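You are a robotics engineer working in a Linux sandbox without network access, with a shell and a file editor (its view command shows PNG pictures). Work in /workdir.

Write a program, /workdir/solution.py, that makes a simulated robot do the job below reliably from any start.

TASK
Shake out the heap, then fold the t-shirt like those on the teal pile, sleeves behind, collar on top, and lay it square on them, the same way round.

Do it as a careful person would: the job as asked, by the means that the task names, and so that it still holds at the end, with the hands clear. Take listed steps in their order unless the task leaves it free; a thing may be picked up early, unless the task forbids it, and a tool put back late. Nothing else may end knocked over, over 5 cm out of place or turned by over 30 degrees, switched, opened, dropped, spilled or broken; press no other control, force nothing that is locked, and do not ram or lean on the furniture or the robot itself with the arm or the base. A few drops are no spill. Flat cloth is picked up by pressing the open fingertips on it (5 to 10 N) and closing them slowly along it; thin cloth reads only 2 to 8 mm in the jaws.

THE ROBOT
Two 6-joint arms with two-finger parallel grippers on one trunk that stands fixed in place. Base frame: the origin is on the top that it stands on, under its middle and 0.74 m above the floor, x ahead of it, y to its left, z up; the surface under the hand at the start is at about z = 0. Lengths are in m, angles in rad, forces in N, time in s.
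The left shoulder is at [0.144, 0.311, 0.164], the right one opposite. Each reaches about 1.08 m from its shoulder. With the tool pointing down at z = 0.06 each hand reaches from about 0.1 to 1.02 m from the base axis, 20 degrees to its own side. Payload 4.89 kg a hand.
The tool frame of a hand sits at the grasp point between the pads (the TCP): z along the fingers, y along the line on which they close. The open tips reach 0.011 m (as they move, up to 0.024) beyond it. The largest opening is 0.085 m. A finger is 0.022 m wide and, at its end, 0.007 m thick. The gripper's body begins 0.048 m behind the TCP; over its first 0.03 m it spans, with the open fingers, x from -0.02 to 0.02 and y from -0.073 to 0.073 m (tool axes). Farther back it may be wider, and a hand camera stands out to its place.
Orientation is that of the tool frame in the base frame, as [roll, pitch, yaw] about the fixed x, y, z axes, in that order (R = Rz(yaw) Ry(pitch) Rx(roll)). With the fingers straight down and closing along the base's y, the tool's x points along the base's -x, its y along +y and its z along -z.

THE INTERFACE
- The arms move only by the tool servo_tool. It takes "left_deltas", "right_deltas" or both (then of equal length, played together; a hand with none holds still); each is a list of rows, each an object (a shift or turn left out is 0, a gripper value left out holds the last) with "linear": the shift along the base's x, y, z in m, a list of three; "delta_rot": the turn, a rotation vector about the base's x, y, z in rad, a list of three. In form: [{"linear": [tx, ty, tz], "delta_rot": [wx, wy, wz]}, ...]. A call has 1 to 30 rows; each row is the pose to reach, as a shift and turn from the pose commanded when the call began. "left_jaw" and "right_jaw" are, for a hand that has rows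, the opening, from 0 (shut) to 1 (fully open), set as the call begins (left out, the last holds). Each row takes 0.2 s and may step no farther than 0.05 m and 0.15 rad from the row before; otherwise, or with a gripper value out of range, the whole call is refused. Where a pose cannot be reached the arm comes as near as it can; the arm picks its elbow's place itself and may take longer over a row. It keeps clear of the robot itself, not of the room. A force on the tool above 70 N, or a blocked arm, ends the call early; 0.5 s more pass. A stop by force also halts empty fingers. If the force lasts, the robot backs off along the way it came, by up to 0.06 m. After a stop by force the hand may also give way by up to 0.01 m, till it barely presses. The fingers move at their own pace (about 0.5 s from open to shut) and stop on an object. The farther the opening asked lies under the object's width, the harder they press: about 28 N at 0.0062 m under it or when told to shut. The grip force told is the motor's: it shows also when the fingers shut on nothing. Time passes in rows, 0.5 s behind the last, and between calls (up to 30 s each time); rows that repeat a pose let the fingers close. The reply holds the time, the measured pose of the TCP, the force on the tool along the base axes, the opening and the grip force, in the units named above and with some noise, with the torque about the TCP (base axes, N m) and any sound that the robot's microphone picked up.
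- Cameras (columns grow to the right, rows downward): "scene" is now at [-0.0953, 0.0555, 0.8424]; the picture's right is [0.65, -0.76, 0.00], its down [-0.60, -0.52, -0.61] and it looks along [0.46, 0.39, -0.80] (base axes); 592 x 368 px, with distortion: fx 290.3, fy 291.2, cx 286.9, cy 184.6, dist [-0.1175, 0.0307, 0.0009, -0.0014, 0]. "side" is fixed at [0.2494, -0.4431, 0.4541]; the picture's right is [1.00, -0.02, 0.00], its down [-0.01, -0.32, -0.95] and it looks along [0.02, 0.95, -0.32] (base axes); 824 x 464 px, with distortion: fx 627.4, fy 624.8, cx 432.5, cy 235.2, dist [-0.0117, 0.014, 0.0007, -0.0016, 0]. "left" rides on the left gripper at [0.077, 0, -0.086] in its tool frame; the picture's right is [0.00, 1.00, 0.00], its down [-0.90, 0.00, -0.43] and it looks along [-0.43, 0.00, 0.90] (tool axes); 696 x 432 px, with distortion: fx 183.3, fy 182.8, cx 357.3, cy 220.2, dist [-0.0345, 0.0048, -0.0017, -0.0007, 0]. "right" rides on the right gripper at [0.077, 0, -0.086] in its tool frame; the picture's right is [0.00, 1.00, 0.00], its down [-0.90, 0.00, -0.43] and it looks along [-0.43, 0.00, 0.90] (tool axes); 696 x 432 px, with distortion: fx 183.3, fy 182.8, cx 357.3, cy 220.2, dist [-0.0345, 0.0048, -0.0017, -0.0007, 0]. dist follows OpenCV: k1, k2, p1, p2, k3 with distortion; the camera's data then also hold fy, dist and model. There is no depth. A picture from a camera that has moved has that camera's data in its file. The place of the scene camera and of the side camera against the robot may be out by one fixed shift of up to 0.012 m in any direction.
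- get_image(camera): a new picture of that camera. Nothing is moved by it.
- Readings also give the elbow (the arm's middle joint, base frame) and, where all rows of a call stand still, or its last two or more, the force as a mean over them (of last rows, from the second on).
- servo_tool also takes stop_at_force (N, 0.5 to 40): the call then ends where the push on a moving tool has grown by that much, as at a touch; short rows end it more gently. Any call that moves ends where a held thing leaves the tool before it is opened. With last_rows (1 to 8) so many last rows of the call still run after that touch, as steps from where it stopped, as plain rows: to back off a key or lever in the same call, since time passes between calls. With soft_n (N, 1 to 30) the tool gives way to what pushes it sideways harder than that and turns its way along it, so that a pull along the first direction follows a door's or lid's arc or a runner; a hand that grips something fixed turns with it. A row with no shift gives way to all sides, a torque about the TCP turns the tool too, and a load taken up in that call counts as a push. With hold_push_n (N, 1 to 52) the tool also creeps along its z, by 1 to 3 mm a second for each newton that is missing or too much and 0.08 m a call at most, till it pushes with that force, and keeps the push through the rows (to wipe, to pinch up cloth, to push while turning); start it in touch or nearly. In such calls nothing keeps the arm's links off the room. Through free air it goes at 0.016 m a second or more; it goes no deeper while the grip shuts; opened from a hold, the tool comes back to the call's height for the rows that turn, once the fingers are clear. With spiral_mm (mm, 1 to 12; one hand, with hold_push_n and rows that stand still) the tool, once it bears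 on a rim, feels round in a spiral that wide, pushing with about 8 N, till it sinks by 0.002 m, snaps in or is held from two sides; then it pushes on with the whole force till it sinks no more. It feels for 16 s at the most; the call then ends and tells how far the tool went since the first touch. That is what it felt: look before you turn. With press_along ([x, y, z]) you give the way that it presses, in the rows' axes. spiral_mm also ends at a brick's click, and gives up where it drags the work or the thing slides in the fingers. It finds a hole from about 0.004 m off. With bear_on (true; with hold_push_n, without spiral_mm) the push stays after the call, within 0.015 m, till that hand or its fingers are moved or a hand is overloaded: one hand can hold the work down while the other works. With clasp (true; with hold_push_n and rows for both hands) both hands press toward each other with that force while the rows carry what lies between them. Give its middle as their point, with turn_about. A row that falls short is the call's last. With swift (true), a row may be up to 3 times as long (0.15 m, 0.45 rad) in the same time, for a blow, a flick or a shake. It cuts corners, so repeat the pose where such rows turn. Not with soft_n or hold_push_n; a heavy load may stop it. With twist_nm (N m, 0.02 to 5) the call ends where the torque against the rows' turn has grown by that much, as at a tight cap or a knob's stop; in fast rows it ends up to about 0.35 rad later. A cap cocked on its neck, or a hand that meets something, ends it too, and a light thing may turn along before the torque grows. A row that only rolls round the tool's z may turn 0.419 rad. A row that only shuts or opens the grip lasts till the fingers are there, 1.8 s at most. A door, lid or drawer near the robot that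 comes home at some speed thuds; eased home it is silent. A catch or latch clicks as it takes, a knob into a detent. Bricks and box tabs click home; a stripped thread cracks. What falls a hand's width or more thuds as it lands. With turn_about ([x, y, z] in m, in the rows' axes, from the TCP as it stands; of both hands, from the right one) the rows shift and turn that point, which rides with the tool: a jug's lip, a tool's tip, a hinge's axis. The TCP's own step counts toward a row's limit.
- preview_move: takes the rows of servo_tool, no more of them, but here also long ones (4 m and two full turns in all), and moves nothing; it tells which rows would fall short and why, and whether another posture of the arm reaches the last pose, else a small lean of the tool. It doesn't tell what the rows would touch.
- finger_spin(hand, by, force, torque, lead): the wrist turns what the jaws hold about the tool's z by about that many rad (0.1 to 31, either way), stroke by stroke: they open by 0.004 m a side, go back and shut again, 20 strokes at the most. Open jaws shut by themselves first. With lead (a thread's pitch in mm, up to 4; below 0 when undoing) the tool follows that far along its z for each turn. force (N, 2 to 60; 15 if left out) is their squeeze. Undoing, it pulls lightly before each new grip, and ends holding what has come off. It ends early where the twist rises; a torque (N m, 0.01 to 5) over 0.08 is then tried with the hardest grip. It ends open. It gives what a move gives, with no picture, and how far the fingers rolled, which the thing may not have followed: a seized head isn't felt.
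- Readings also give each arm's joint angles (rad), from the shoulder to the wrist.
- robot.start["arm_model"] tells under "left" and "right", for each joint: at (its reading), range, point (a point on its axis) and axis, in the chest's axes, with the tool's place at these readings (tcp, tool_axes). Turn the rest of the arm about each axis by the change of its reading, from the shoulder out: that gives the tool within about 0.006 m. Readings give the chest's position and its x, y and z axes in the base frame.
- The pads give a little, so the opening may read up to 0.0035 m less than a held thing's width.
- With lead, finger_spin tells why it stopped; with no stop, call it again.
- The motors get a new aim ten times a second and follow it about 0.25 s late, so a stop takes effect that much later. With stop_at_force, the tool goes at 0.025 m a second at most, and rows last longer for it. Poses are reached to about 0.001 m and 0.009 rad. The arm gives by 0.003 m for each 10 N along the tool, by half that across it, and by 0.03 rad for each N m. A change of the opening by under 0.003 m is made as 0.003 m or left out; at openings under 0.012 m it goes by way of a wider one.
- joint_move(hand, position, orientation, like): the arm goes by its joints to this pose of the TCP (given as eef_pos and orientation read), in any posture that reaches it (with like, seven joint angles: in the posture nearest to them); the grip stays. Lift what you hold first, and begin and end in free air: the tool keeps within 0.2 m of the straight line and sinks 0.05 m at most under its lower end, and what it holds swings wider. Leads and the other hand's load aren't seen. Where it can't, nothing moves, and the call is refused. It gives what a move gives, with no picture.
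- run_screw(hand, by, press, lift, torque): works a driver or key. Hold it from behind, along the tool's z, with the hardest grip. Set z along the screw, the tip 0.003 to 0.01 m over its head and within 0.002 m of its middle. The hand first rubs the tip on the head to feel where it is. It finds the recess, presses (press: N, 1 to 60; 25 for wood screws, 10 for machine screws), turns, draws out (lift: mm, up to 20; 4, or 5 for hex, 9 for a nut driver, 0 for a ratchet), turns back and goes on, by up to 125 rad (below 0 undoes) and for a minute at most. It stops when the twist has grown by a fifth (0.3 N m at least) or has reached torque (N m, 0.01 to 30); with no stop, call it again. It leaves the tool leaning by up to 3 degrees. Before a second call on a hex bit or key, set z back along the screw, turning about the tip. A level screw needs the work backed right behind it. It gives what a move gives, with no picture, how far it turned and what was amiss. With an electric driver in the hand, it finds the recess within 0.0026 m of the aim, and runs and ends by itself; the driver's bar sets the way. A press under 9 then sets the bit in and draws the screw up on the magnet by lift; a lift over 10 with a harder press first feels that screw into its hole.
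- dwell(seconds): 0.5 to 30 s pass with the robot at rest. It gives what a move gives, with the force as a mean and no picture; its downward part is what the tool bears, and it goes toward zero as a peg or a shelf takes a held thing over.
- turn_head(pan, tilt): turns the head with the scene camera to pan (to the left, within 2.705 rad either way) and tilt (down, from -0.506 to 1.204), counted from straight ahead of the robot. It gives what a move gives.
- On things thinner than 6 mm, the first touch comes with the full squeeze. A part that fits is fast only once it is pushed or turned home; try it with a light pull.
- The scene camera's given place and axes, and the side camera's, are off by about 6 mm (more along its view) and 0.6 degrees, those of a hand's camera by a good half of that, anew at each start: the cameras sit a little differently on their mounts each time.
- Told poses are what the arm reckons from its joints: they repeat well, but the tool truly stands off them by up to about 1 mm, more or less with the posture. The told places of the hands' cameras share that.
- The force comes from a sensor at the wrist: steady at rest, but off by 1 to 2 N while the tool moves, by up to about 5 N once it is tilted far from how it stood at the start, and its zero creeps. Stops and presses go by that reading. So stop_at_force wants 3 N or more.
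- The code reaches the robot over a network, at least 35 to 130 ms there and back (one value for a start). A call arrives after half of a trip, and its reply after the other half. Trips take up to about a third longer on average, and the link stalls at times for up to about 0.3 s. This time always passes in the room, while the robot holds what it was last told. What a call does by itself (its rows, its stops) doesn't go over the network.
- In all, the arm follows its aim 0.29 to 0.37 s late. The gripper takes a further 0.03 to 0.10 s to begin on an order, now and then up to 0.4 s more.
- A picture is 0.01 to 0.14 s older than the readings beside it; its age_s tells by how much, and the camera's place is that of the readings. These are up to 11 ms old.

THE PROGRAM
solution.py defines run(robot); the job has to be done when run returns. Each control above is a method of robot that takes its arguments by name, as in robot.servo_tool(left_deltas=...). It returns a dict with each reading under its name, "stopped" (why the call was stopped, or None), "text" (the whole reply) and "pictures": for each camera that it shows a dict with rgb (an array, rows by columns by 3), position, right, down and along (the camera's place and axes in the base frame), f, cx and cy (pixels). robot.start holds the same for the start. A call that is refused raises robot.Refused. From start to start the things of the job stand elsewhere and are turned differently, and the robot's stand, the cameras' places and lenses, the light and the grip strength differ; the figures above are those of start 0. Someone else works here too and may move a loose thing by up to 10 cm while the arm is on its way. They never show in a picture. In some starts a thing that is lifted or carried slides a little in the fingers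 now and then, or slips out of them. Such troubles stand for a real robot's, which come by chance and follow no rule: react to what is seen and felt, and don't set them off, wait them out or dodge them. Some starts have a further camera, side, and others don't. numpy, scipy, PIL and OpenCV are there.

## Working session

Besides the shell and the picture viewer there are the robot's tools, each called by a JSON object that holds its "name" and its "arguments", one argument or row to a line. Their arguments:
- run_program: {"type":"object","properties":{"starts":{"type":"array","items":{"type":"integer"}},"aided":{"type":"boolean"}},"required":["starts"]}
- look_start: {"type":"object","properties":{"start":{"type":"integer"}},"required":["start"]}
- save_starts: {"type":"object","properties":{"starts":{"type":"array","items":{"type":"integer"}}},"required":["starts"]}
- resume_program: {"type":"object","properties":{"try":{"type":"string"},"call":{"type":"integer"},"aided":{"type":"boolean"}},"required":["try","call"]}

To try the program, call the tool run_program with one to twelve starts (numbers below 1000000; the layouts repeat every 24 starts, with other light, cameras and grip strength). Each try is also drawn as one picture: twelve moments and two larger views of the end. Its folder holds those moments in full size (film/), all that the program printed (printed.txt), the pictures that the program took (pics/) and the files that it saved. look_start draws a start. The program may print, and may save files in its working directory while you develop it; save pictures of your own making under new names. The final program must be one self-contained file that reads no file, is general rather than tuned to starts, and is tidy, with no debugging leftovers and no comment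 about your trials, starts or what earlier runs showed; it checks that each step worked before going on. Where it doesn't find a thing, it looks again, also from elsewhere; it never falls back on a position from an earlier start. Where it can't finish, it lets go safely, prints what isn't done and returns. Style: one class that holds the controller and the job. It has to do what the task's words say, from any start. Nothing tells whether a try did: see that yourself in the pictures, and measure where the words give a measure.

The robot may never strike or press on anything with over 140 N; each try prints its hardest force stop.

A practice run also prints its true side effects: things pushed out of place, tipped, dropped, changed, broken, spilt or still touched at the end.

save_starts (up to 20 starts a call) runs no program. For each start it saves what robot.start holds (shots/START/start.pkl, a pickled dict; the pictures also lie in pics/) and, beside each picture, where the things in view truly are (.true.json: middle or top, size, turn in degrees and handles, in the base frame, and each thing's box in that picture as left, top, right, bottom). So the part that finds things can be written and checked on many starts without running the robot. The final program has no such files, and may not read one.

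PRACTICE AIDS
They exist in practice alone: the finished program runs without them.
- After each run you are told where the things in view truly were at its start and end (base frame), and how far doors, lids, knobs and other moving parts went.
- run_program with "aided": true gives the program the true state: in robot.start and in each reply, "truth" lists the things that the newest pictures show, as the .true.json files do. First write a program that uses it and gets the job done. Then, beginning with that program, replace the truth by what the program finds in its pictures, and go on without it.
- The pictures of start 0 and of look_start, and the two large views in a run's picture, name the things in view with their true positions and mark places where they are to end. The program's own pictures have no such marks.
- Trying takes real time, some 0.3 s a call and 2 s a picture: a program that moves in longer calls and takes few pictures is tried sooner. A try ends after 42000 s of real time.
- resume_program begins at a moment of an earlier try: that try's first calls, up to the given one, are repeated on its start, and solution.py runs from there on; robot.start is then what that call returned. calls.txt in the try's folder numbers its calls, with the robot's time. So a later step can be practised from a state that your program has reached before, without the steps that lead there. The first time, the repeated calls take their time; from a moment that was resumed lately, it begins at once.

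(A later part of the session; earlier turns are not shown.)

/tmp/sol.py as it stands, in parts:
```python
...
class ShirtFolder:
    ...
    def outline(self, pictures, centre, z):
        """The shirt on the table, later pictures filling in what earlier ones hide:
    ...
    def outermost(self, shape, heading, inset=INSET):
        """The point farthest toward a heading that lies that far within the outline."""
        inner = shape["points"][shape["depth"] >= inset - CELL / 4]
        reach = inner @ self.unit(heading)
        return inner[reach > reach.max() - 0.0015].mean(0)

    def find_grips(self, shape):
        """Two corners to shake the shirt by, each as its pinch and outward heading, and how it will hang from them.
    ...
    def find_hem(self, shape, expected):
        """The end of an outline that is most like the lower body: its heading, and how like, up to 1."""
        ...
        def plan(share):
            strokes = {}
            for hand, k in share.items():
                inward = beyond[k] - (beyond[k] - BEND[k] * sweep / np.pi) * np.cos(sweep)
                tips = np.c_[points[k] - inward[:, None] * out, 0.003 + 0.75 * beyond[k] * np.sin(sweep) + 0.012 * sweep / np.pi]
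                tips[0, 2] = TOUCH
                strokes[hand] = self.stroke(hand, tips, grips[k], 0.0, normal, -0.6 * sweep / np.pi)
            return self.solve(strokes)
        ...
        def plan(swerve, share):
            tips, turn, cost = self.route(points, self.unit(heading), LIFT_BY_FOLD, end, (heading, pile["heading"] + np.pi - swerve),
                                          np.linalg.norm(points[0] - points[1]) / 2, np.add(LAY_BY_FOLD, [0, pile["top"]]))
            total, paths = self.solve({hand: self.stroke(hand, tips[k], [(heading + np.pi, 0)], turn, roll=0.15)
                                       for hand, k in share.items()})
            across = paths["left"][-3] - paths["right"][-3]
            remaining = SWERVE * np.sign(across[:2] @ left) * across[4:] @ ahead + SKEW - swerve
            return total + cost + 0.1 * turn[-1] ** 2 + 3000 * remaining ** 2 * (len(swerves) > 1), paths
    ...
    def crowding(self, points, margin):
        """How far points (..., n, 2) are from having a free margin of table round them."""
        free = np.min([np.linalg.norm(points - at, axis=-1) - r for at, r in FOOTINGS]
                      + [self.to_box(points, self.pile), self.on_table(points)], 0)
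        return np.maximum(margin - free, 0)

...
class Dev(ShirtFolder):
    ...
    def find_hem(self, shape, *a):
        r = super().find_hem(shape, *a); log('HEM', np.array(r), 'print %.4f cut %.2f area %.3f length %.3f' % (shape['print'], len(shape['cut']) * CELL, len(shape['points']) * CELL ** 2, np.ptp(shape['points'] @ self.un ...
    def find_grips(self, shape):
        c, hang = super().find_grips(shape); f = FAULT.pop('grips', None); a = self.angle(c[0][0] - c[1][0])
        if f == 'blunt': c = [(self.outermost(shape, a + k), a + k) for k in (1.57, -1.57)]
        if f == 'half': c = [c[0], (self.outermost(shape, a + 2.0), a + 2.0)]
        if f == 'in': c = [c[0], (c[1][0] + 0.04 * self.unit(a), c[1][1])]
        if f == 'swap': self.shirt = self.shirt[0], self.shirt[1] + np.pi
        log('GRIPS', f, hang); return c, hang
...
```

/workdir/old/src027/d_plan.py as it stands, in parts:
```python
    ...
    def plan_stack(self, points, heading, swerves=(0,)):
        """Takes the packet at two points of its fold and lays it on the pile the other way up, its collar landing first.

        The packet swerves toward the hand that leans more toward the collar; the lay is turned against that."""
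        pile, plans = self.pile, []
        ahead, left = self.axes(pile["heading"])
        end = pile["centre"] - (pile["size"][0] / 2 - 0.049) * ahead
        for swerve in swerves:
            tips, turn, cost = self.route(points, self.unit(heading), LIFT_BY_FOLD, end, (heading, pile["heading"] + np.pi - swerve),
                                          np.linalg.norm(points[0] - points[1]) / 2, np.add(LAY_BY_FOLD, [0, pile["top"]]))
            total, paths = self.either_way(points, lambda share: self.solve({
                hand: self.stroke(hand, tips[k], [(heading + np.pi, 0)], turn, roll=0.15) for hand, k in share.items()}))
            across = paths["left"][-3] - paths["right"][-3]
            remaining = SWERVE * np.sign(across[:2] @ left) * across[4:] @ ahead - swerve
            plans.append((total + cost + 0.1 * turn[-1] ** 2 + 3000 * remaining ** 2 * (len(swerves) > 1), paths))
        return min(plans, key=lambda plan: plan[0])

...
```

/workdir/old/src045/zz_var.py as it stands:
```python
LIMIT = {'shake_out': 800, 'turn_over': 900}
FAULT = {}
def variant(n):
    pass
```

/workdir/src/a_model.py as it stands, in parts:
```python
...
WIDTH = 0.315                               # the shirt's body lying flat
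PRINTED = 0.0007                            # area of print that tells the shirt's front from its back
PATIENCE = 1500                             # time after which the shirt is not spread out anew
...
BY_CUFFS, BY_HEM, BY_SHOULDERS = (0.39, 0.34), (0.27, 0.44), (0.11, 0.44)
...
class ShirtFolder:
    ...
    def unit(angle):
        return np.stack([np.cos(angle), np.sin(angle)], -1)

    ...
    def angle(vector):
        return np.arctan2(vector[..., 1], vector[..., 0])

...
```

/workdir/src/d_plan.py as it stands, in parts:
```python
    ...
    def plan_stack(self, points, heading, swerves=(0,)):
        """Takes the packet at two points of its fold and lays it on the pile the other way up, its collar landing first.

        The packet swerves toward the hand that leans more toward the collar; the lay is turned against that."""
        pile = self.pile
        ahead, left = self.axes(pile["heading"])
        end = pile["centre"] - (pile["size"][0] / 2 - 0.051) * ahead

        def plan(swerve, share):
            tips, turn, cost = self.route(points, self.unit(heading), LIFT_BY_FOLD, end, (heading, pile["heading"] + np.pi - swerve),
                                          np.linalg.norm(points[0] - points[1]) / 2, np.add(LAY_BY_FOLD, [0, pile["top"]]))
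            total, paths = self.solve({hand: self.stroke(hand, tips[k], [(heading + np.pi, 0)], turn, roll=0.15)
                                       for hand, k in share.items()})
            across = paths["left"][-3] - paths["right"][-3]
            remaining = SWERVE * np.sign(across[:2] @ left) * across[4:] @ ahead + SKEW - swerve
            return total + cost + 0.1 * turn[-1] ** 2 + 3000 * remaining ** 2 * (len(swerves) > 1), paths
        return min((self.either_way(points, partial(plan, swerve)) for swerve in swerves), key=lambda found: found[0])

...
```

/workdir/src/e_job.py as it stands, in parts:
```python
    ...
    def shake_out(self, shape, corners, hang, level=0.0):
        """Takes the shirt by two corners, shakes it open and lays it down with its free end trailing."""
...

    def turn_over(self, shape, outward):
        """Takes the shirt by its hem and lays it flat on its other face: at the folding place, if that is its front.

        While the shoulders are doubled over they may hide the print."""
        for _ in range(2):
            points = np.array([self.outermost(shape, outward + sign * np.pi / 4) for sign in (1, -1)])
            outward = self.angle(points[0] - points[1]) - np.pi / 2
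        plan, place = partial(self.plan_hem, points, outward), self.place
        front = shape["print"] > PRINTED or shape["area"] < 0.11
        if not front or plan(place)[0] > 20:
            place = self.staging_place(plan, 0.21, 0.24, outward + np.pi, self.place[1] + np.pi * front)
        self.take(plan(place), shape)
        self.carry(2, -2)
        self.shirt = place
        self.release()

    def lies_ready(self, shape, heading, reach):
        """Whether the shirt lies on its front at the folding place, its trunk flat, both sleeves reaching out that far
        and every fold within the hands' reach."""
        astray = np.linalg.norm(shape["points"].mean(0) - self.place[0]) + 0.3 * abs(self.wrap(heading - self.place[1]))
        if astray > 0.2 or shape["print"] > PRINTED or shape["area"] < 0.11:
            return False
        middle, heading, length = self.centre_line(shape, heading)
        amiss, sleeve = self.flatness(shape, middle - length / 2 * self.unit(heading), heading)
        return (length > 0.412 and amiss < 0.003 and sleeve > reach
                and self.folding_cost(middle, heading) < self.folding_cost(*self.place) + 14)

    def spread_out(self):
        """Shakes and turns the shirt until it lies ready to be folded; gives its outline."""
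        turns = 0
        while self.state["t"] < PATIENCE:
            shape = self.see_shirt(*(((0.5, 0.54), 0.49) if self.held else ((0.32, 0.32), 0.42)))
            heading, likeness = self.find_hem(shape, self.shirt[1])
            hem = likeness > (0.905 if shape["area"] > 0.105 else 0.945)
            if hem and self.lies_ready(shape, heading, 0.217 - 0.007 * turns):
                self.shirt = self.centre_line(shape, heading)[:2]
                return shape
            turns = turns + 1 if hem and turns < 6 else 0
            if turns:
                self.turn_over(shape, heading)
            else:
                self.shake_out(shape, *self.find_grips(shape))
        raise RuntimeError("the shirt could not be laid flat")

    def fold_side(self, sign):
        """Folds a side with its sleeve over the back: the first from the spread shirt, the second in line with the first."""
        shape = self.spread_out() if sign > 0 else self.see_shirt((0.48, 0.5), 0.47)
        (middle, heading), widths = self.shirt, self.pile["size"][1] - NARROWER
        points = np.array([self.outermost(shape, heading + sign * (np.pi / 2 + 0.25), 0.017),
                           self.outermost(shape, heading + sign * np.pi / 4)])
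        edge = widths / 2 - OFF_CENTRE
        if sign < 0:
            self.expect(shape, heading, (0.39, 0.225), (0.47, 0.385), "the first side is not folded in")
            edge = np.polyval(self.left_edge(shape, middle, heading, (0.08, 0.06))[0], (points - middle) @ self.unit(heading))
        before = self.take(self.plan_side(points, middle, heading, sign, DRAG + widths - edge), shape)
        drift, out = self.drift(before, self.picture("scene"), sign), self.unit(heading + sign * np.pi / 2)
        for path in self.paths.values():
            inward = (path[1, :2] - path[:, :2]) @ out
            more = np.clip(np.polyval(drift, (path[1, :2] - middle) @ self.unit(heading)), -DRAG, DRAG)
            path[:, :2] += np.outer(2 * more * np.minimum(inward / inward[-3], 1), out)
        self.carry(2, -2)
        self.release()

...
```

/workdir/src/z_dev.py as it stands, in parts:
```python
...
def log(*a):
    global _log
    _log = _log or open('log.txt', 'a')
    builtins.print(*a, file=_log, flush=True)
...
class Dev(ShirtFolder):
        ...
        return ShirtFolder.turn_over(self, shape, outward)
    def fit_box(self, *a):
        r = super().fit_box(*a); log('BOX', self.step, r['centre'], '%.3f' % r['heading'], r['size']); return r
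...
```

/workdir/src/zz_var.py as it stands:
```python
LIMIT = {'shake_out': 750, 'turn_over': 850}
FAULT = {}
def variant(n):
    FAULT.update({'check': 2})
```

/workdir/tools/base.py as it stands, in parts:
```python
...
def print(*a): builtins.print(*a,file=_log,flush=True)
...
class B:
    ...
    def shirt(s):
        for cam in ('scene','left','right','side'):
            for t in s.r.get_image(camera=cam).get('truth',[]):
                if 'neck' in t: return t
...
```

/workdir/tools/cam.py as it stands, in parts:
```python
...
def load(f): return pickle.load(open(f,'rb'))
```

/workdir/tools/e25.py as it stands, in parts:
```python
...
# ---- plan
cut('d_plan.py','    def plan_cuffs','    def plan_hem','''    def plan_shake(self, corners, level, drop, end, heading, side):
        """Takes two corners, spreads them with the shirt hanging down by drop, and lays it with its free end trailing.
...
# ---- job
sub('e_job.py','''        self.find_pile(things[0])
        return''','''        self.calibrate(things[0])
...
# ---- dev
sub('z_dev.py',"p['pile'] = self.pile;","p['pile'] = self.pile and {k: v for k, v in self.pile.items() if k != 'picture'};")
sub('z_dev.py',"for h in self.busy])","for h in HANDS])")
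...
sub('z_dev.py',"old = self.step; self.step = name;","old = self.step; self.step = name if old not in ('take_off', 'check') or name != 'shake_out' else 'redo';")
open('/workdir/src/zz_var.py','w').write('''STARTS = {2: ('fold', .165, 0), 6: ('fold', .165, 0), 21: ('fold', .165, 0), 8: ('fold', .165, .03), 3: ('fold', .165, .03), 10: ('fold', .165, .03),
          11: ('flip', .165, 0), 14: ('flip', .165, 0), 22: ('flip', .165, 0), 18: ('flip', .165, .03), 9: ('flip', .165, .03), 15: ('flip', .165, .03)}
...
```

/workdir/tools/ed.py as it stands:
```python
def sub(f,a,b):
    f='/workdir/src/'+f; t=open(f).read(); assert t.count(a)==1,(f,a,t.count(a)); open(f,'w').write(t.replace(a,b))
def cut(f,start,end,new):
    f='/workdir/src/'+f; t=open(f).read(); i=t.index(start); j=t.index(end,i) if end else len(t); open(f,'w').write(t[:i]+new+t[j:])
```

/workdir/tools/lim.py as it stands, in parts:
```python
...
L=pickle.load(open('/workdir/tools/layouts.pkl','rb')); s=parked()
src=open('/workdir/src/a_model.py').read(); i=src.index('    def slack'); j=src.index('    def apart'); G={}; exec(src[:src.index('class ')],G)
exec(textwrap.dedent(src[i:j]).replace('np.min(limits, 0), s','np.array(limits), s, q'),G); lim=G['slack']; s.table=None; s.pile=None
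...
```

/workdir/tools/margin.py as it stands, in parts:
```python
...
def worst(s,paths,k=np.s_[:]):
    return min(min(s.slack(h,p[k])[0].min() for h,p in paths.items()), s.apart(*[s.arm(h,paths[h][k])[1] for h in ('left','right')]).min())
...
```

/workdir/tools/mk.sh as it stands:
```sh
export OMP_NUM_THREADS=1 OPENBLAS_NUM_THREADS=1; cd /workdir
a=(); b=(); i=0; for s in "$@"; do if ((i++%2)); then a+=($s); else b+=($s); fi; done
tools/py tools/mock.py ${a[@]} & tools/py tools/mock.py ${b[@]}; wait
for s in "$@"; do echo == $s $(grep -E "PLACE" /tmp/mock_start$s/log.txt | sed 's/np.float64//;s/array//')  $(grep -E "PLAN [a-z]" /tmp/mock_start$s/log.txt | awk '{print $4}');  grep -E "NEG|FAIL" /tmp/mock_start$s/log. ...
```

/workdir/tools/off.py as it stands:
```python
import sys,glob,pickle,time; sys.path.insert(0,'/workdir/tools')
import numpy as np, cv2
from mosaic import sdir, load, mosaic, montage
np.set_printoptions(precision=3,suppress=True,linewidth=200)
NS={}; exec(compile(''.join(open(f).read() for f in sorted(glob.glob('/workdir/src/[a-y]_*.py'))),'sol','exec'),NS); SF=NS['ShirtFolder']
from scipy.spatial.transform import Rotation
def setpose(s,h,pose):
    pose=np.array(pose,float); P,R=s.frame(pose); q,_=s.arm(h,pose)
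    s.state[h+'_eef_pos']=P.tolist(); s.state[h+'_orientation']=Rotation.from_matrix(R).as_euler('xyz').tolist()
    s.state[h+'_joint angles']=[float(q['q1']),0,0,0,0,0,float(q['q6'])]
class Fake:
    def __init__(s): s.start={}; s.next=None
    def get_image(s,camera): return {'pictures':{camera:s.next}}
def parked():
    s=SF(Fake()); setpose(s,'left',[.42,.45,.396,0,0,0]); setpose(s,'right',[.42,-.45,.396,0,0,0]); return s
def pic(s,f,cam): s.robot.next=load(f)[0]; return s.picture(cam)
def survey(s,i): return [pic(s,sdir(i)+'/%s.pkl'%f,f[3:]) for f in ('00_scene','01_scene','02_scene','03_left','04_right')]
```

```bash
cd /workdir && cat > tools/e1.py <<'EOF'
from ed import *
sub('e_job.py','''    def turn_over(self, shape, outward):''','''    def shake_by_cuffs(self, shape, heading):
        """Shakes the open shirt, whose hem has that heading, by its cuffs and lays it on its back; that unrolls the hem."""
        self.shirt = self.shirt[0], heading + np.pi * (shape["print"] < PRINTED)
        outward = heading + SLEEVE * np.array([1, -1])
        self.shake_out(shape, [(self.outermost(shape, a), a) for a in outward], BY_CUFFS)

    def turn_over(self, shape, outward):''')
sub('e_job.py','''            turns = turns + 1 if hem and turns < 6 else 0
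            if turns:
                self.turn_over(shape, heading)
            else:
                self.shake_out(shape, *self.find_grips(shape))
''','''            turns = turns + 1 if hem and turns < 9 else 0
            along = shape["points"] @ self.unit(heading)
            laid_by_hem = any(point @ self.unit(heading) > along.mean() for point in self.held)
            if not turns:
                self.shake_out(shape, *self.find_grips(shape))
            elif laid_by_hem and (np.ptp(along) < 0.422 or turns % 4 == 0):
                self.shake_by_cuffs(shape, heading)
            else:
                self.turn_over(shape, heading)
''')
sub('e_job.py','heading + sign * (np.pi / 2 + 0.25), 0.017),\n                           self','heading + sign * SLEEVE, 0.017), self')
sub('a_model.py','''PRINTED = ''','''SLEEVE = np.pi / 2 + 0.25                   # from the heading of its hem to that of a cuff's outer corner
PRINTED = ''')
EOF
tools/py tools/e1.py; cat tools/res.py; cat > tools/cf.py <<'EOF'
"""replays the decision of spread_out on saved looks and plans the shake by the cuffs"""
from off import *
import os,re
from functools import partial
from margin import worst
for n in sys.argv[2:]:
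    d='/workdir/runs/%s_start%s'%(sys.argv[1],n.split(':')[0]); s=parked(); s.__dict__.update(pickle.load(open(sorted(glob.glob(d+'/state*'))[3],'rb')))
    for k in n.split(':')[1].split(','):
        fs=[f for j in (int(k)-1,int(k)) for f in glob.glob(d+'/%d_spread_out_look.pkl'%j)]; ps=[load(f)[0] for f in fs]
        shape=s.outline(ps,ps[0]['position'][:2],0.004); h,l=s.find_hem(shape,s.angle(np.mean([q for j,q in ps[-1]['marks'] if not j],0)-shape['points'].mean(0)))
        class Stop(Exception): pass
        def take(plan,shape): print(n[:4],k,'hem %.2f print %.4f'%(h,shape['print']),'cost %.1f worst %.3f'%(plan[0],worst(s,plan[1])),[p[1,:2] for p in plan[1].values()],[p[-3,:2] for p in plan[1].values()],'spin %.2f'%(plan[1]['left'][-3,3]-plan[1]['left'][1,3]),flush=True); raise Stop
        s.take=take; sp=partial(SF.staging_place,s); s.staging_place=lambda *a:(lambda r:(print('   stage',r[0],'%.2f'%r[1],'place %.2f'%s.place[1],end=' '),r)[1])(sp(*a))
        try: s.shake_by_cuffs(shape,h)
        except Stop: pass
EOF
export OMP_NUM_THREADS=1 OPENBLAS_NUM_THREADS=1; (timeout 550 tools/py tools/cf.py 046 1233:51,66 1239:44,58,46,64 1246:48 > /tmp/to1 &  timeout 550 tools/py tools/cf.py 046 1224:59,61 1225:52 1244:54 1237:15 1231:45,16 1228:53 > /tmp/to2; wait); cat /tmp/to1 /tmp/to2
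```

```text
import glob, re
def restore(robot, d):
    LIMIT.clear(); spy = Spy(robot)
    spy.start = dict(robot.dwell(seconds=0.5), pictures={h: robot.get_image(camera=h)['pictures'][h] for h in HANDS})
    s = Dev(spy); s.extra = False; d = '/workdir/runs/' + d; ld = lambda f: pickle.load(open(f, 'rb'))[0]
    st = [f for f in sorted(glob.glob(d + '/state_*.st')) if int(f[-6:-3]) <= s.state['t']]
    if st: s.__dict__.update(pickle.load(open(st[-1], 'rb'))); return s
    s.table = s.find_table([ld(f) for f in sorted(glob.glob(d + '/0[0-2]_survey_scene.pkl'))])
    line = [l for l in open(d + '/log.txt') if l.startswith('MOUNTS')][-1]
    s.mounts = {h: np.array(eval(x)) / 1000 for h, x in zip(HANDS, re.findall(r'array\((\[[^\]]+\])\)', line))}
    first = ld(d + '/05_survey_look.pkl'); hand = min(HANDS, key=lambda h: abs(spy.start['pictures'][h]['f'] - first['f']) + 0.0001 * (h != FIRST))
    s.pile = dict(ld(sorted(glob.glob(d + '/*_look.pkl'))[-1])['pile'], picture=s.remount(first, s.mounts[hand]))
    return s
FIRST = 'right'
   stage [ 0.34 -0.2 ] 1.57 place -1.27 1233 51 hem -1.62 print 0.0001 cost 3.5 worst 0.001 [array([ 0.137, -0.185]), array([ 0.494, -0.147])] [array([ 0.145, -0.35 ]), array([ 0.535, -0.35 ])] spin -0.11
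   stage [ 0.34 -0.2 ] 1.57 place -1.27 1233 66 hem -1.30 print 0.0001 cost 3.4 worst 0.001 [array([ 0.17 , -0.189]), array([ 0.494, -0.045])] [array([ 0.145, -0.35 ]), array([ 0.535, -0.35 ])] spin -0.42
   stage [ 0.5  -0.26] 1.31 place -1.57 1239 44 hem -1.86 print 0.0002 cost 0.9 worst 0.025 [array([ 0.294, -0.185]), array([ 0.689, -0.298])] [array([ 0.273, -0.354]), array([ 0.65 , -0.455])] spin 0.02
   stage [ 0.5  -0.26] 1.31 place -1.57 1239 58 hem -1.50 print 0.0001 cost 1.0 worst 0.022 [array([ 0.319, -0.183]), array([ 0.701, -0.17 ])] [array([ 0.273, -0.354]), array([ 0.65 , -0.455])] spin -0.30
   stage [ 0.5  -0.26] 1.31 place -1.57 1239 46 hem 1.06 print 0.0049 cost 0.8 worst 0.027 [array([ 0.316, -0.242]), array([ 0.672, -0.352])] [array([ 0.273, -0.354]), array([ 0.65 , -0.455])] spin 0.04
   stage [ 0.52 -0.28] 0.13 place -1.57 1239 64 hem -1.58 print 0.0050 cost 2.8 worst 0.008 [array([ 0.726, -0.157]), array([ 0.365, -0.12 ])] [array([ 0.346, -0.106]), array([ 0.397, -0.493])] spin 1.80
   stage [ 0.37 -0.13] -0.00 place 2.62 1246 48 hem 2.90 print 0.0001 cost 8.9 worst -0.011 [array([0.393, 0.073]), array([ 0.309, -0.263])] [array([0.22 , 0.065]), array([ 0.22 , -0.325])] spin 0.24
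   stage [0.36 0.08] 1.83 place -1.31 1224 59 hem -1.66 print 0.0002 cost 0.8 worst 0.017 [array([0.207, 0.077]), array([0.573, 0.069])] [array([ 0.21 , -0.115]), array([ 0.587, -0.014])] spin 0.28
   stage [0.36 0.08] 1.83 place -1.31 1224 61 hem 1.58 print 0.0047 cost 0.9 worst 0.019 [array([0.164, 0.031]), array([0.591, 0.019])] [array([ 0.21 , -0.115]), array([ 0.587, -0.014])] spin 0.29
   stage [0.36 0.08] 1.57 place -1.31 1225 52 hem -1.42 print 0.0002 cost 0.7 worst 0.019 [array([0.168, 0.086]), array([0.545, 0.151])] [array([ 0.165, -0.07 ]), array([ 0.555, -0.07 ])] spin -0.17
   stage [0.4  0.06] 1.70 place -1.18 1244 54 hem -1.14 print 0.0002 cost 0.6 worst 0.016 [array([0.556, 0.089]), array([ 0.179, -0.045])] [array([ 0.613, -0.063]), array([ 0.226, -0.114])] spin -0.21
   stage [ 0.38 -0.12] -0.00 place 2.62 1237 15 hem 2.58 print 0.0001 cost 1.1 worst 0.024 [array([ 0.504, -0.045]), array([ 0.295, -0.36 ])] [array([0.23 , 0.075]), array([ 0.23 , -0.315])] spin 0.59
   stage [0.32 0.06] 1.57 place -1.26 1231 45 hem -2.98 print 0.0001 cost 1.8 worst 0.021 [array([0.463, 0.092]), array([ 0.5  , -0.248])] [array([ 0.125, -0.09 ]), array([ 0.515, -0.09 ])] spin 1.46
   stage [ 0.34 -0.04] 1.57 place -1.26 1231 16 hem -1.18 print 0.0001 cost 3.3 worst 0.019 [array([0.463, 0.215]), array([0.079, 0.05 ])] [array([ 0.535, -0.19 ]), array([ 0.145, -0.19 ])] spin -0.41
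   stage [ 0.4  -0.02] 2.36 place -1.05 1228 53 hem -0.78 print 0.0001 cost 0.2 worst 0.021 [array([0.521, 0.107]), array([ 0.236, -0.128])] [array([0.644, 0.012]), array([ 0.368, -0.264])] spin 0.10
```

```bash
cd /workdir && cat > tools/e1.py <<'EOF'
from ed import *
cut('e_job.py','    def shake_by_cuffs','    def turn_over','')
sub('e_job.py','''    def lies_ready(''','''    def lay_anew(self, shape, heading, stuck):
        """Turns the open shirt over by its hem; if that has just rolled the hem up or is stuck, shakes it by its cuffs and lays it front up."""
        along = shape["points"] @ self.unit(heading)
        cuffs = [(self.outermost(shape, outward), outward) for outward in (heading + SLEEVE, heading - SLEEVE)]
        laid_by_hem = any(point @ self.unit(heading) > along.mean() for point in self.held)
        if laid_by_hem and (stuck or np.ptp(along) < 0.422) and not any(self.crowding(point, 0.04) for point, _ in cuffs):
            self.shirt = self.shirt[0], heading + np.pi * (shape["print"] < PRINTED)
            self.shake_out(shape, cuffs, BY_CUFFS)
        else:
            self.turn_over(shape, heading)

    def lies_ready(''')
cut('e_job.py','''            along = shape["points"] @ self.unit(heading)
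            laid_by_hem''','''        raise RuntimeError("the shirt could not be laid flat")''','''            if turns:
                self.lay_anew(shape, heading, turns % 4 == 0)
            else:
                self.shake_out(shape, *self.find_grips(shape))
''')
EOF
tools/py tools/e1.py; sed -n '/def lay_anew/,/def fold_side/p' src/e_job.py; for r in 041 042 043 045; do tools/py tools/fin.py $r; done | awk '{print; n++; t+=$3; b+=$5; l+=$7; r+=$9} END {print t/n,b/n,l/n,r/n}' | cut -c1-40 | paste - - -; cat tools/al.py
```

```text
    def lay_anew(self, shape, heading, stuck):
        """Turns the open shirt over by its hem; if that has just rolled the hem up or is stuck, shakes it by its cuffs and lays it front up."""
        along = shape["points"] @ self.unit(heading)
        cuffs = [(self.outermost(shape, outward), outward) for outward in (heading + SLEEVE, heading - SLEEVE)]
        laid_by_hem = any(point @ self.unit(heading) > along.mean() for point in self.held)
        if laid_by_hem and (stuck or np.ptp(along) < 0.422) and not any(self.crowding(point, 0.04) for point, _ in cuffs):
            self.shirt = self.shirt[0], heading + np.pi * (shape["print"] < PRINTED)
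            self.shake_out(shape, cuffs, BY_CUFFS)
        else:
            self.turn_over(shape, heading)

    def lies_ready(self, shape, heading, reach):
        """Whether the shirt lies on its front at the folding place, its trunk flat, both sleeves reaching out that far
        and every fold within the hands' reach."""
        astray = np.linalg.norm(shape["points"].mean(0) - self.place[0]) + 0.3 * abs(self.wrap(heading - self.place[1]))
        if astray > 0.2 or shape["print"] > PRINTED or shape["area"] < 0.11:
            return False
        middle, heading, length = self.centre_line(shape, heading)
        amiss, sleeve = self.flatness(shape, middle - length / 2 * self.unit(heading), heading)
        return (length > 0.412 and amiss < 0.003 and sleeve > reach
                and self.folding_cost(middle, heading) < self.folding_cost(*self.place) + 14)

    def spread_out(self):
        """Shakes and turns the shirt until it lies ready to be folded; gives its outline."""
        turns = 0
        while self.state["t"] < PATIENCE:
            shape = self.see_shirt(*(((0.5, 0.54), 0.49) if self.held else ((0.32, 0.32), 0.42)))
            heading, likeness = self.find_hem(shape, self.shirt[1])
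            hem = likeness > (0.905 if shape["area"] > 0.105 else 0.945)
            if hem and self.lies_ready(shape, heading, 0.217 - 0.007 * turns):
                self.shirt = self.centre_line(shape, heading)[:2]
                return shape
            turns = turns + 1 if hem and turns < 9 else 0
            if turns:
                self.lay_anew(shape, heading, turns % 4 == 0)
            else:
                self.shake_out(shape, *self.find_grips(shape))
        raise RuntimeError("the shirt could not be laid flat")

    def fold_side(self, sign):
1152 top 8 bot -1 L -1 R 9 cam h 0.38 of	1153 top 2 bot 7 L -3 R -4 cam h 0.38 of	1155 top 9 bot 2 L 7 R 16 cam h 0.39 off
1156 top 6 bot 4 L 7 R -8 cam h 0.38 off	1158 top 7 bot 4 L -3 R 22 cam h 0.38 of	1160 top 6 bot -3 L 6 R 5 cam h 0.38 off
1161 top -2 bot 8 L 6 R 5 cam h 0.38 off	1162 top -6 bot 6 L 2 R 6 cam h 0.38 off	1166 top -9 bot 8 L 2 R 7 cam h 0.38 off
1169 top 9 bot -1 L 2 R 6 cam h 0.38 off	1171 top 2 bot -0 L 4 R 10 cam h 0.37 of	1172 top 6 bot 2 L -2 R 5 cam h 0.38 off
1154 top 9 bot 1 L 3 R 11 cam h 0.38 off	1157 top 10 bot -0 L -0 R 1 cam h 0.38 o	1159 top 10 bot -4 L -0 R 11 cam h 0.38 
1163 top 12 bot 7 L 4 R 10 cam h 0.38 of	1164 top -0 bot 8 L 0 R 4 cam h 0.38 off	1165 top 1 bot 6 L 1 R 8 cam h 0.38 off 
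1168 top 5 bot 8 L -2 R 4 cam h 0.38 off	1170 top 8 bot 2 L 1 R 4 cam h 0.38 off 	1173 top 7 bot -4 L -6 R 4 cam h 0.38 of
1174 top 3 bot -0 L -5 R -2 cam h 0.37 o	1175 top 11 bot -2 L 1 R -6 cam h 0.38 o	1179 top 4 bot 7 L -4 R 9 cam h 0.38 off
1182 top 2 bot 2 L -5 R 7 cam h 0.38 off	1183 top 4 bot -3 L 3 R -3 cam h 0.37 of	1185 top 7 bot -0 L 6 R 14 cam h 0.38 of
1189 top 7 bot 1 L 2 R 8 cam h 0.38 off 	1190 top 10 bot 6 L 5 R 6 cam h 0.39 off	1191 top 10 bot 1 L -3 R 2 cam h 0.38 of
1192 top 4 bot 2 L -5 R 13 cam h 0.38 of	1195 top 2 bot 4 L -5 R 4 cam h 0.38 off	1197 top -6 bot 7 L -1 R 0 cam h 0.38 of
1199 top 8 bot -4 L -0 R 7 cam h 0.38 of	1200 top -3 bot -4 L -2 R 6 cam h 0.39 o	1201 top 3 bot 5 L 2 R 6 cam h 0.38 off 
1202 top 2 bot -0 L -0 R 14 cam h 0.39 o	1204 top 7 bot 2 L 6 R 3 cam h 0.38 off 	1205 top 2 bot 1 L 2 R 6 cam h 0.38 off 
1208 top 12 bot -9 L 4 R 17 cam h 0.38 o	1209 top -1 bot 2 L -2 R 15 cam h 0.37 o	1210 top 8 bot 1 L 0 R 12 cam h 0.38 off
1211 top -2 bot 7 L -1 R 8 cam h 0.38 of	1212 top 8 bot 12 L 12 R -0 cam h 0.38 o	1217 top -0 bot 2 L 2 R 9 cam h 0.38 off
1223 top 9 bot -3 L 5 R 9 cam h 0.38 off	4.58696 2.1087 0.978261 6.52174	
"""al.py runs : aligned views (collar up) flat / first fold / strip / packet / on pile, and numbers"""
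from off import *
import os,re
from scipy import ndimage
s=parked(); s.table=[(np.array([1.,0]),9,False)]
def view(fs,c,h,ra,rb,z,k=0.0016):
    loc=np.stack(np.meshgrid(np.arange(ra[0],ra[1],k),np.arange(-rb,rb,k),indexing='ij'),-1); P=c+loc@s.axes(h); P=np.concatenate([P,np.full(P.shape[:2]+(1,),z)],-1)
    out=np.zeros(P.shape,'f4'); seen=np.zeros(P.shape[:2],bool); M=seen.copy()
    for f in fs:
        p=load(f)[0]; u,v,ins=s.project(p,P); col=cv2.remap(p['rgb'].astype('f4'),u.astype('f4'),v.astype('f4'),cv2.INTER_CUBIC)
        ins&=~s.hidden(p['position'],P.reshape(-1,3),*p['screens']).reshape(ins.shape); m=s.teal(col,ins); new=ins&~seen
        out[new]=(col*140/np.median(col[m][:,1]))[new]; M|=m&new; seen|=ins
    lb,n=ndimage.label(M); M=ndimage.binary_fill_holes(lb==np.bincount(lb[lb>0]).argmax())
    return np.ascontiguousarray(np.clip(out,0,255).astype('u1')[...,::-1]),loc[M]
def groups(d):
    fs=sorted(glob.glob(d+'/*.pkl'),key=lambda f:int(os.path.basename(f).split('_')[0])); G={}; prev=None
    for f in fs:
        k=os.path.basename(f).split('_',1)[1][:-4]
        if k=='check_look' and k in G and 'stack_look' in G and G[k][0]>G['stack_look'][0]: continue
        if k!=prev: G[k]=[]
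        G[k].append(f); prev=k
    return G
rows=[]
for run in sys.argv[1].split(','):
  for d in sorted(glob.glob('/workdir/runs/'+run+'*')):
    G=groups(d); L=open(d+'/log.txt').read()
    if 'check_look' not in G or 'FLAT' not in L: continue
    c,h,ln=eval(re.findall('FLAT (.*)',L)[-1].replace('array','np.array'))
    bx=lambda n:[float(x) for x in re.findall(r'-?\d+\.\d*',re.findall('BOX %s (.*)'%n,L)[-1])]
    a,qa=view(G['spread_out_look'],c,h,(-.24,.06),.28,.004); b,qb=view(G['fold_side_look'],c,h,(-.24,.06),.28,.004); b=b[:,:270]
    B=bx('halve'); e,qe=view(G['halve_look'],np.array(B[:2]),B[2],(-.24,.06),.13,.008)
    K=bx('stack'); f,qf=view(G['stack_look'][1:],np.array(K[:2]),K[2],(-.13,.17),.13,.012)
    P=load(G['check_look'][0])[0]['pile']; g,qg=view(G['check_look'][:1],P['centre'],P['heading']+np.pi,(-.15,.15),.14,P['top']+0.018); g=np.ascontiguousarray(g[:,::-1])
    ck=re.findall(r'CHECK .* left \[(.*?)\]',L.split('STEP stack')[-1])[0]; left=np.array(ck.split(),float); off=left[[0,3,4]].mean()+ (left[3:].mean()-left[1:3].mean())*0.8
    w=-qg[(qg[:,0]<0)][:,1]; ws=qe[qe[:,0]<-0.05][:,1]
    tip=[qe[np.where(sg*qe[:,1]>0.02,qe[:,0]-0.2*sg*qe[:,1]*(abs(qe[:,1])<0.07),1).argmin(),1] for sg in (1,-1)]; t=np.mean(tip)
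    r=1000*np.array([qa[:,1].max(),-qa[:,1].min(),ws.max()-t,-ws.min()+t,np.ptp(qf[qf[:,0]<0][:,1]),w.max()-off,-w.min()+off,np.ptp(w),off])
    name=os.path.basename(d).replace('start',''); print(name,'reach %3.0f %3.0f  strip %3.0f %3.0f packet %3.0f final %3.0f %3.0f = %3.0f off %3.0f'%tuple(r),flush=True)
    H=min(len(x) for x in (a,b,e,f,g)); im=np.ascontiguousarray(np.hstack([x[:H] for x in (a,b,e,f,g)])); cv2.putText(im,name+' w%.0f'%r[7],(2,14),0,0.5,(0,0,255)); rows.append((r,name,im))
pickle.dump(rows,open('/tmp/al.pkl','wb')); rows.sort(key=lambda x:-x[0][7])
for o,part in (('a',rows[:9]),('b',rows[-9:])): cv2.imwrite('/workdir/view/%s.png'%o,np.vstack([x[2] for x in part]))
R=np.array([x[0] for x in rows]); print(R.mean(0),R.std(0)); print(np.corrcoef(R.T).round(2))
```

```bash
cd /workdir && cat > tools/e1.py <<'EOF'
from ed import *
sub('d_plan.py','(pile["size"][0] / 2 - 0.051)','(pile["size"][0] / 2 - 0.049)')
sub('e_job.py','''        """Turns the open shirt over by its hem; if that has just rolled the hem up or is stuck, shakes it by its cuffs and lays it front up."""
''','''        """Turns the open shirt over by its hem.

        If that has just rolled the hem up or leads nowhere, it is shaken by its cuffs instead and laid front up."""
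''')
sub('z_dev.py','''    def fit_box(self, *a):''','''    def lies_ready(self, *a):
        r = super().lies_ready(*a); log('READY', r, FAULT); return r and not FAULT.get('cuffs')
    def lay_anew(self, shape, heading, stuck):
        if shape['area'] > 0.12 and FAULT.pop('cuffs', None): stuck = True
        log('ANEW', stuck); super().lay_anew(shape, heading, stuck)
    def fit_box(self, *a):''')
open('/workdir/src/zz_var.py','w').write('''LIMIT = {'shake_out': 800, 'turn_over': 900}
FAULT = {}
def variant(n):
    if n > 100: FAULT.update({'check': 2})
    if n % 2: FAULT.update({'cuffs': 1})
''')
EOF
tools/py tools/e1.py; cat src/*.py > solution.py; timeout 560 bash tools/mk.sh 5 1
```

```text
The shirt is not neatly folded on the pile: the shirt was not found
1 t 403.2 cpu 113 released 6 {}
The shirt is not neatly folded on the pile: the shirt was not found
5 t 396.2 cpu 186 released 6 {('spread_out', 'free'): -0.027, ('let_go', 'work'): -0.027}
== 5 PLACE [ 0.53 -0.31] -1.78 cpu 137 0.8 1.4 0.7 0.7 1.5 3.0
NEG right [ 0.035  0.035  0.045  0.066  0.063  0.066  0.075  0.041  0.007 -0.027] [ 0.42  -0.203  0.4    0.    -0.     0.   ]
NEG right [-0.014  0.02   0.062] [ 0.428 -0.242  0.405  0.167  0.058 -0.101]
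NEG right [ 0.007 -0.02  -0.027] [ 0.42  -0.203  0.4    0.    -0.    -0.   ]
FAIL spread_out 210.80000000000007 the shirt was not found
FAIL fold_side 210.80000000000007 the shirt was not found
NEG right [-0.027 -0.027 -0.027 -0.008  0.019] [ 0.42  -0.203  0.4    0.    -0.    -0.   ]
NEG right [ 0.    -0.024 -0.027] [ 0.42  -0.203  0.4    0.    -0.    -0.   ]
NEG right [-0.022 -0.003  0.025] [ 0.434 -0.253  0.413  0.167  0.    -0.   ]
FAIL spread_out 236.50000000000006 the shirt was not found
FAIL fold_side 236.50000000000006 the shirt was not found
NEG right [ 0.042  0.004 -0.027] [ 0.42  -0.203  0.4    0.    -0.    -0.   ]
NEG right [-0.014  0.02   0.062] [ 0.428 -0.242  0.405  0.167  0.058 -0.101]
NEG right [ 0.007 -0.02  -0.027] [ 0.42  -0.203  0.4    0.    -0.    -0.   ]
FAIL spread_out 263.50000000000006 the shirt was not found
FAIL fold_side 263.50000000000006 the shirt was not found
NEG right [-0.027 -0.027 -0.027 -0.008  0.019] [ 0.42  -0.203  0.4    0.    -0.    -0.   ]
NEG right [ 0.    -0.024 -0.027] [ 0.42  -0.203  0.4    0.    -0.    -0.   ]
NEG right [-0.022 -0.003  0.025] [ 0.434 -0.253  0.413  0.167  0.    -0.   ]
FAIL spread_out 289.20000000000005 the shirt was not found
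FAIL fold_side 289.20000000000005 the shirt was not found
NEG right [ 0.042  0.004 -0.027] [ 0.42  -0.203  0.4    0.    -0.    -0.   ]
NEG right [-0.014  0.02   0.062] [ 0.428 -0.242  0.405  0.167  0.058 -0.101]
NEG right [ 0.007 -0.02  -0.027] [ 0.42  -0.203  0.4    0.    -0.    -0.   ]
FAIL spread_out 316.20000000000005 the shirt was not found
FAIL fold_side 316.20000000000005 the shirt was not found
NEG right [-0.027 -0.027 -0.027 -0.008  0.019] [ 0.42  -0.203  0.4    0.    -0.    -0.   ]
NEG right [ 0.    -0.024 -0.027] [ 0.42  -0.203  0.4    0.    -0.    -0.   ]
NEG right [-0.022 -0.003  0.025] [ 0.434 -0.253  0.413  0.167  0.    -0.   ]
FAIL spread_out 341.90000000000003 the shirt was not found
FAIL fold_side 341.90000000000003 the shirt was not found
NEG right [ 0.042  0.004 -0.027] [ 0.42  -0.203  0.4    0.    -0.    -0.   ]
NEG right [-0.014  0.02   0.062] [ 0.428 -0.242  0.405  0.167  0.058 -0.101]
NEG right [ 0.007 -0.02  -0.027] [ 0.42  -0.203  0.4    0.    -0.    -0.   ]
FAIL spread_out 368.90000000000003 the shirt was not found
FAIL fold_side 368.90000000000003 the shirt was not found
NEG right [-0.027 -0.027 -0.027 -0.008  0.019] [ 0.42  -0.203  0.4    0.    -0.    -0.   ]
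NEG right [ 0.    -0.024 -0.027] [ 0.42  -0.203  0.4    0.    -0.    -0.   ]
NEG right [-0.022 -0.003  0.025] [ 0.434 -0.253  0.413  0.167  0.    -0.   ]
FAIL spread_out 394.6 the shirt was not found
FAIL fold_side 394.6 the shirt was not found
== 1 PLACE [0.36 0.02] -1.31 cpu 70 2.7 0.7 1.7 1.3 1.4 1.5
FAIL spread_out 213.60000000000005 the shirt was not found
FAIL fold_side 213.60000000000005 the shirt was not found
FAIL spread_out 239.90000000000003 the shirt was not found
FAIL fold_side 239.90000000000003 the shirt was not found
FAIL spread_out 267.50000000000006 the shirt was not found
FAIL fold_side 267.50000000000006 the shirt was not found
FAIL spread_out 293.80000000000007 the shirt was not found
FAIL fold_side 293.80000000000007 the shirt was not found
FAIL spread_out 321.40000000000003 the shirt was not found
FAIL fold_side 321.40000000000003 the shirt was not found
FAIL spread_out 347.70000000000005 the shirt was not found
FAIL fold_side 347.70000000000005 the shirt was not found
FAIL spread_out 375.30000000000007 the shirt was not found
FAIL fold_side 375.30000000000007 the shirt was not found
FAIL spread_out 401.6 the shirt was not found
FAIL fold_side 401.6 the shirt was not found
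```

```bash
cd /workdir && grep -E "^(STEP|READY|ANEW|Trace|PLAN [a-z])" /tmp/mock_start1/log.txt | cut -c1-100 | head -24; mkdir -p old/src047 && cp src/*.py old/src047/ && cat src/*.py > solution.py
```

```text
STEP survey 0.0 ()
STEP take_off 22.8 ()
STEP fold_side 22.8 (1,)
STEP spread_out 22.8 ()
STEP shake_out 24.6 
PLAN shake_out cost 2.7 apart 0.016
READY False {'cuffs': 1}
ANEW False
STEP turn_over 58.8 
PLAN turn_over cost 0.7 apart 0.018
READY True {'cuffs': 1}
ANEW True
STEP shake_out 81.4 
PLAN shake_out cost 1.7 apart 0.020
STEP shake_out 108.0 
PLAN shake_out cost 1.3 apart 0.024
STEP shake_out 136.2 
PLAN shake_out cost 1.4 apart 0.019
STEP shake_out 163.8 
PLAN shake_out cost 1.5 apart 0.030
STEP let_go 213.60000000000005 ()
STEP fold_side 215.2 (1,)
STEP spread_out 215.2 ()
STEP let_go 239.90000000000003 ()
```

{"name": "run_program", "arguments": {
  "starts": [1250,1254,1256,1257,1259,1262,1263,1264,1265,1269,1270,1271],
  "aided": true
}}

```text
start 1250: the simulator could not run this start; take another

start 1254: the simulator could not run this start; take another

start 1256: the simulator could not run this start; take another

start 1257: the simulator could not run this start; take another

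start 1259: the simulator could not run this start; take another

start 1262: the simulator could not run this start; take another

start 1263: the simulator could not run this start; take another

start 1264: the simulator could not run this start; take another

start 1265: the simulator could not run this start; take another

start 1269: the simulator could not run this start; take another

start 1270: the simulator could not run this start; take another

start 1271: the simulator could not run this start; take another
```

```bash
cd /workdir; ls -d runs/047* 2>/dev/null; for d in $(ls -d runs/047* 2>/dev/null | head -3); do ls $d | wc -l; tail -3 $d/log.txt | cut -c1-200; cat $d/printed.txt; done; free -m; df -h /workdir /tmp | cat; ps aux --sort=-%mem | head -6 | cut -c1-160
```

```text
runs/047_start1250
runs/047_start1254
runs/047_start1256
runs/047_start1257
runs/047_start1259
runs/047_start1262
runs/047_start1263
runs/047_start1264
runs/047_start1265
runs/047_start1269
runs/047_start1270
runs/047_start1271
24
PINCH turn_over [0.0051, 0.0047]
    servo_tool 21 t 134.5 real 61 L [ 0.462  0.272  0.486  0.545 -0.031  0.047] [-0.3, -0.7, -0.7] 0.0043 R [ 0.225  0.129  0.487  0.542 -0.031  0.048] [-0.2, -0.4, 0.4] 0.0043 
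    servo_tool 21 t 140.4 real 64 L [ 0.59  -0.074  0.013  0.395 -0.022  0.059] [-0.3, -0.5, -0.4] 0.0043 R [ 0.332 -0.182  0.013  0.391 -0.021  0.056] [-0.6, 0.3, 0.9] 0.0043 
20
    servo_tool 1 t 104.7 real 15 L [ 0.266  0.261  0.399  0.406 -0.159 -0.088] [-0.2, 0.2, -0.7] 0.0065 R [ 0.143 -0.035  0.4   -0.943 -0.045 -0.043] [0.2, 0.5, -0.4] 0.0039 
    servo_tool 1 t 105.6 real 15 L [ 0.27   0.271  0.4    0.408 -0.169 -0.089] [-0.4, -0.4, -0.5] 0.0065 R [ 0.138 -0.045  0.4   -0.95  -0.045 -0.032] [0.2, 0.7, -0.5] 0.0039 
    servo_tool 1 t 106.5 real 14 L [ 0.273  0.28   0.401  0.408 -0.169 -0.089] [-0.7, -0.9, -0.9] 0.0065 R [ 0.135 -0.054  0.4   -0.947 -0.053 -0.034] [0.2, 1.1, -0.5] 0.0039 
20
    servo_tool 1 t 107.9 real 17 L [ 0.309  0.24   0.4    0.175 -0.005  0.056] [-0.3, -1.0, -0.7] 0.0049 R [ 0.15   0.032  0.4    1.96  -0.051 -0.023] [0.1, 0.3, 0.3] 0.0049 
    servo_tool 1 t 108.8 real 15 L [ 0.314  0.247  0.4    0.184 -0.014  0.056] [0.3, -1.0, -0.2] 0.0049 R [ 0.143  0.025  0.4    1.969 -0.06  -0.024] [0.8, 0.7, 0.0] 0.0049 
    servo_tool 1 t 109.7 real 15 L [ 0.321  0.255  0.401  0.179 -0.014  0.065] [-0.2, -0.3, -0.6] 0.0049 R [ 0.137  0.016  0.4    1.961 -0.052 -0.023] [-0.1, -0.1, -0.2] 0.0049 
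               total        used        free      shared  buff/cache   available
Mem:            3984         411        2835          13        1002        3573
Swap:              0           0           0
Filesystem      Size  Used Avail Use% Mounted on
/dev/vda        252G   15G   67G  18% /
/dev/vda        252G   15G   67G  18% /
USER       PID %CPU %MEM    VSZ   RSS TTY      STAT START   TIME COMMAND
root         1  0.4  0.3  67868 15352 ?        S<Ll Jan03   5:44 /process_api --firecracker-init --addr 0.0.0.0:2024 --max-ws-buffer-size 32768 --block-local-co
agent     1779  0.0  0.1   6016  5052 ?        Ss   Jan03   0:00 bash /dev/fd/3
agent    19728  0.0  0.1   7112  4212 ?        R    20:19   0:00 ps aux --sort=-%mem
agent    19730  0.0  0.0   7696  3300 ?        S    20:19   0:00 cut -c1-160
```

```bash
cd /workdir && for d in runs/047*; do echo $d $(stat -c %y $d/log.txt | cut -c12-19) $(grep -c FAIL $d/log.txt) $(tail -1 $d/log.txt | cut -c1-50); done
```

```text
runs/047_start1250 20:18:02 0 servo_tool 21 t 140.4 real 64 L [ 0.59 -0.074
runs/047_start1254 20:18:03 0 servo_tool 1 t 106.5 real 14 L [ 0.273 0.28
runs/047_start1256 20:18:12 0 servo_tool 1 t 109.7 real 15 L [ 0.321 0.255
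runs/047_start1257 20:17:06 0 PINCH shake_out [0.0068, 0.0068]
runs/047_start1259 20:17:25 0 PINCH turn_over [0.0041, 0.0036]
runs/047_start1262 20:17:45 0 servo_tool 14 t 102.1 real 56 L [ 0.403 0.333
runs/047_start1263 20:18:09 0 servo_tool 1 t 87.5 real 15 L [ 0.433 -0.045
runs/047_start1264 20:18:16 0 servo_tool 1 t 141.7 real 15 L [ 0.316 -0.371
runs/047_start1265 20:17:53 0 servo_tool 14 t 97.1 real 51 L [ 0.451 0.32
runs/047_start1269 20:18:15 0 servo_tool 1 t 85.6 real 14 L [ 0.446 0.022
runs/047_start1270 20:18:08 0 servo_tool 1 t 117.1 real 18 L [ 0.453 -0.006
runs/047_start1271 20:18:08 0 servo_tool 17 t 86.3 real 81 L [ 0.267 -0.043
```

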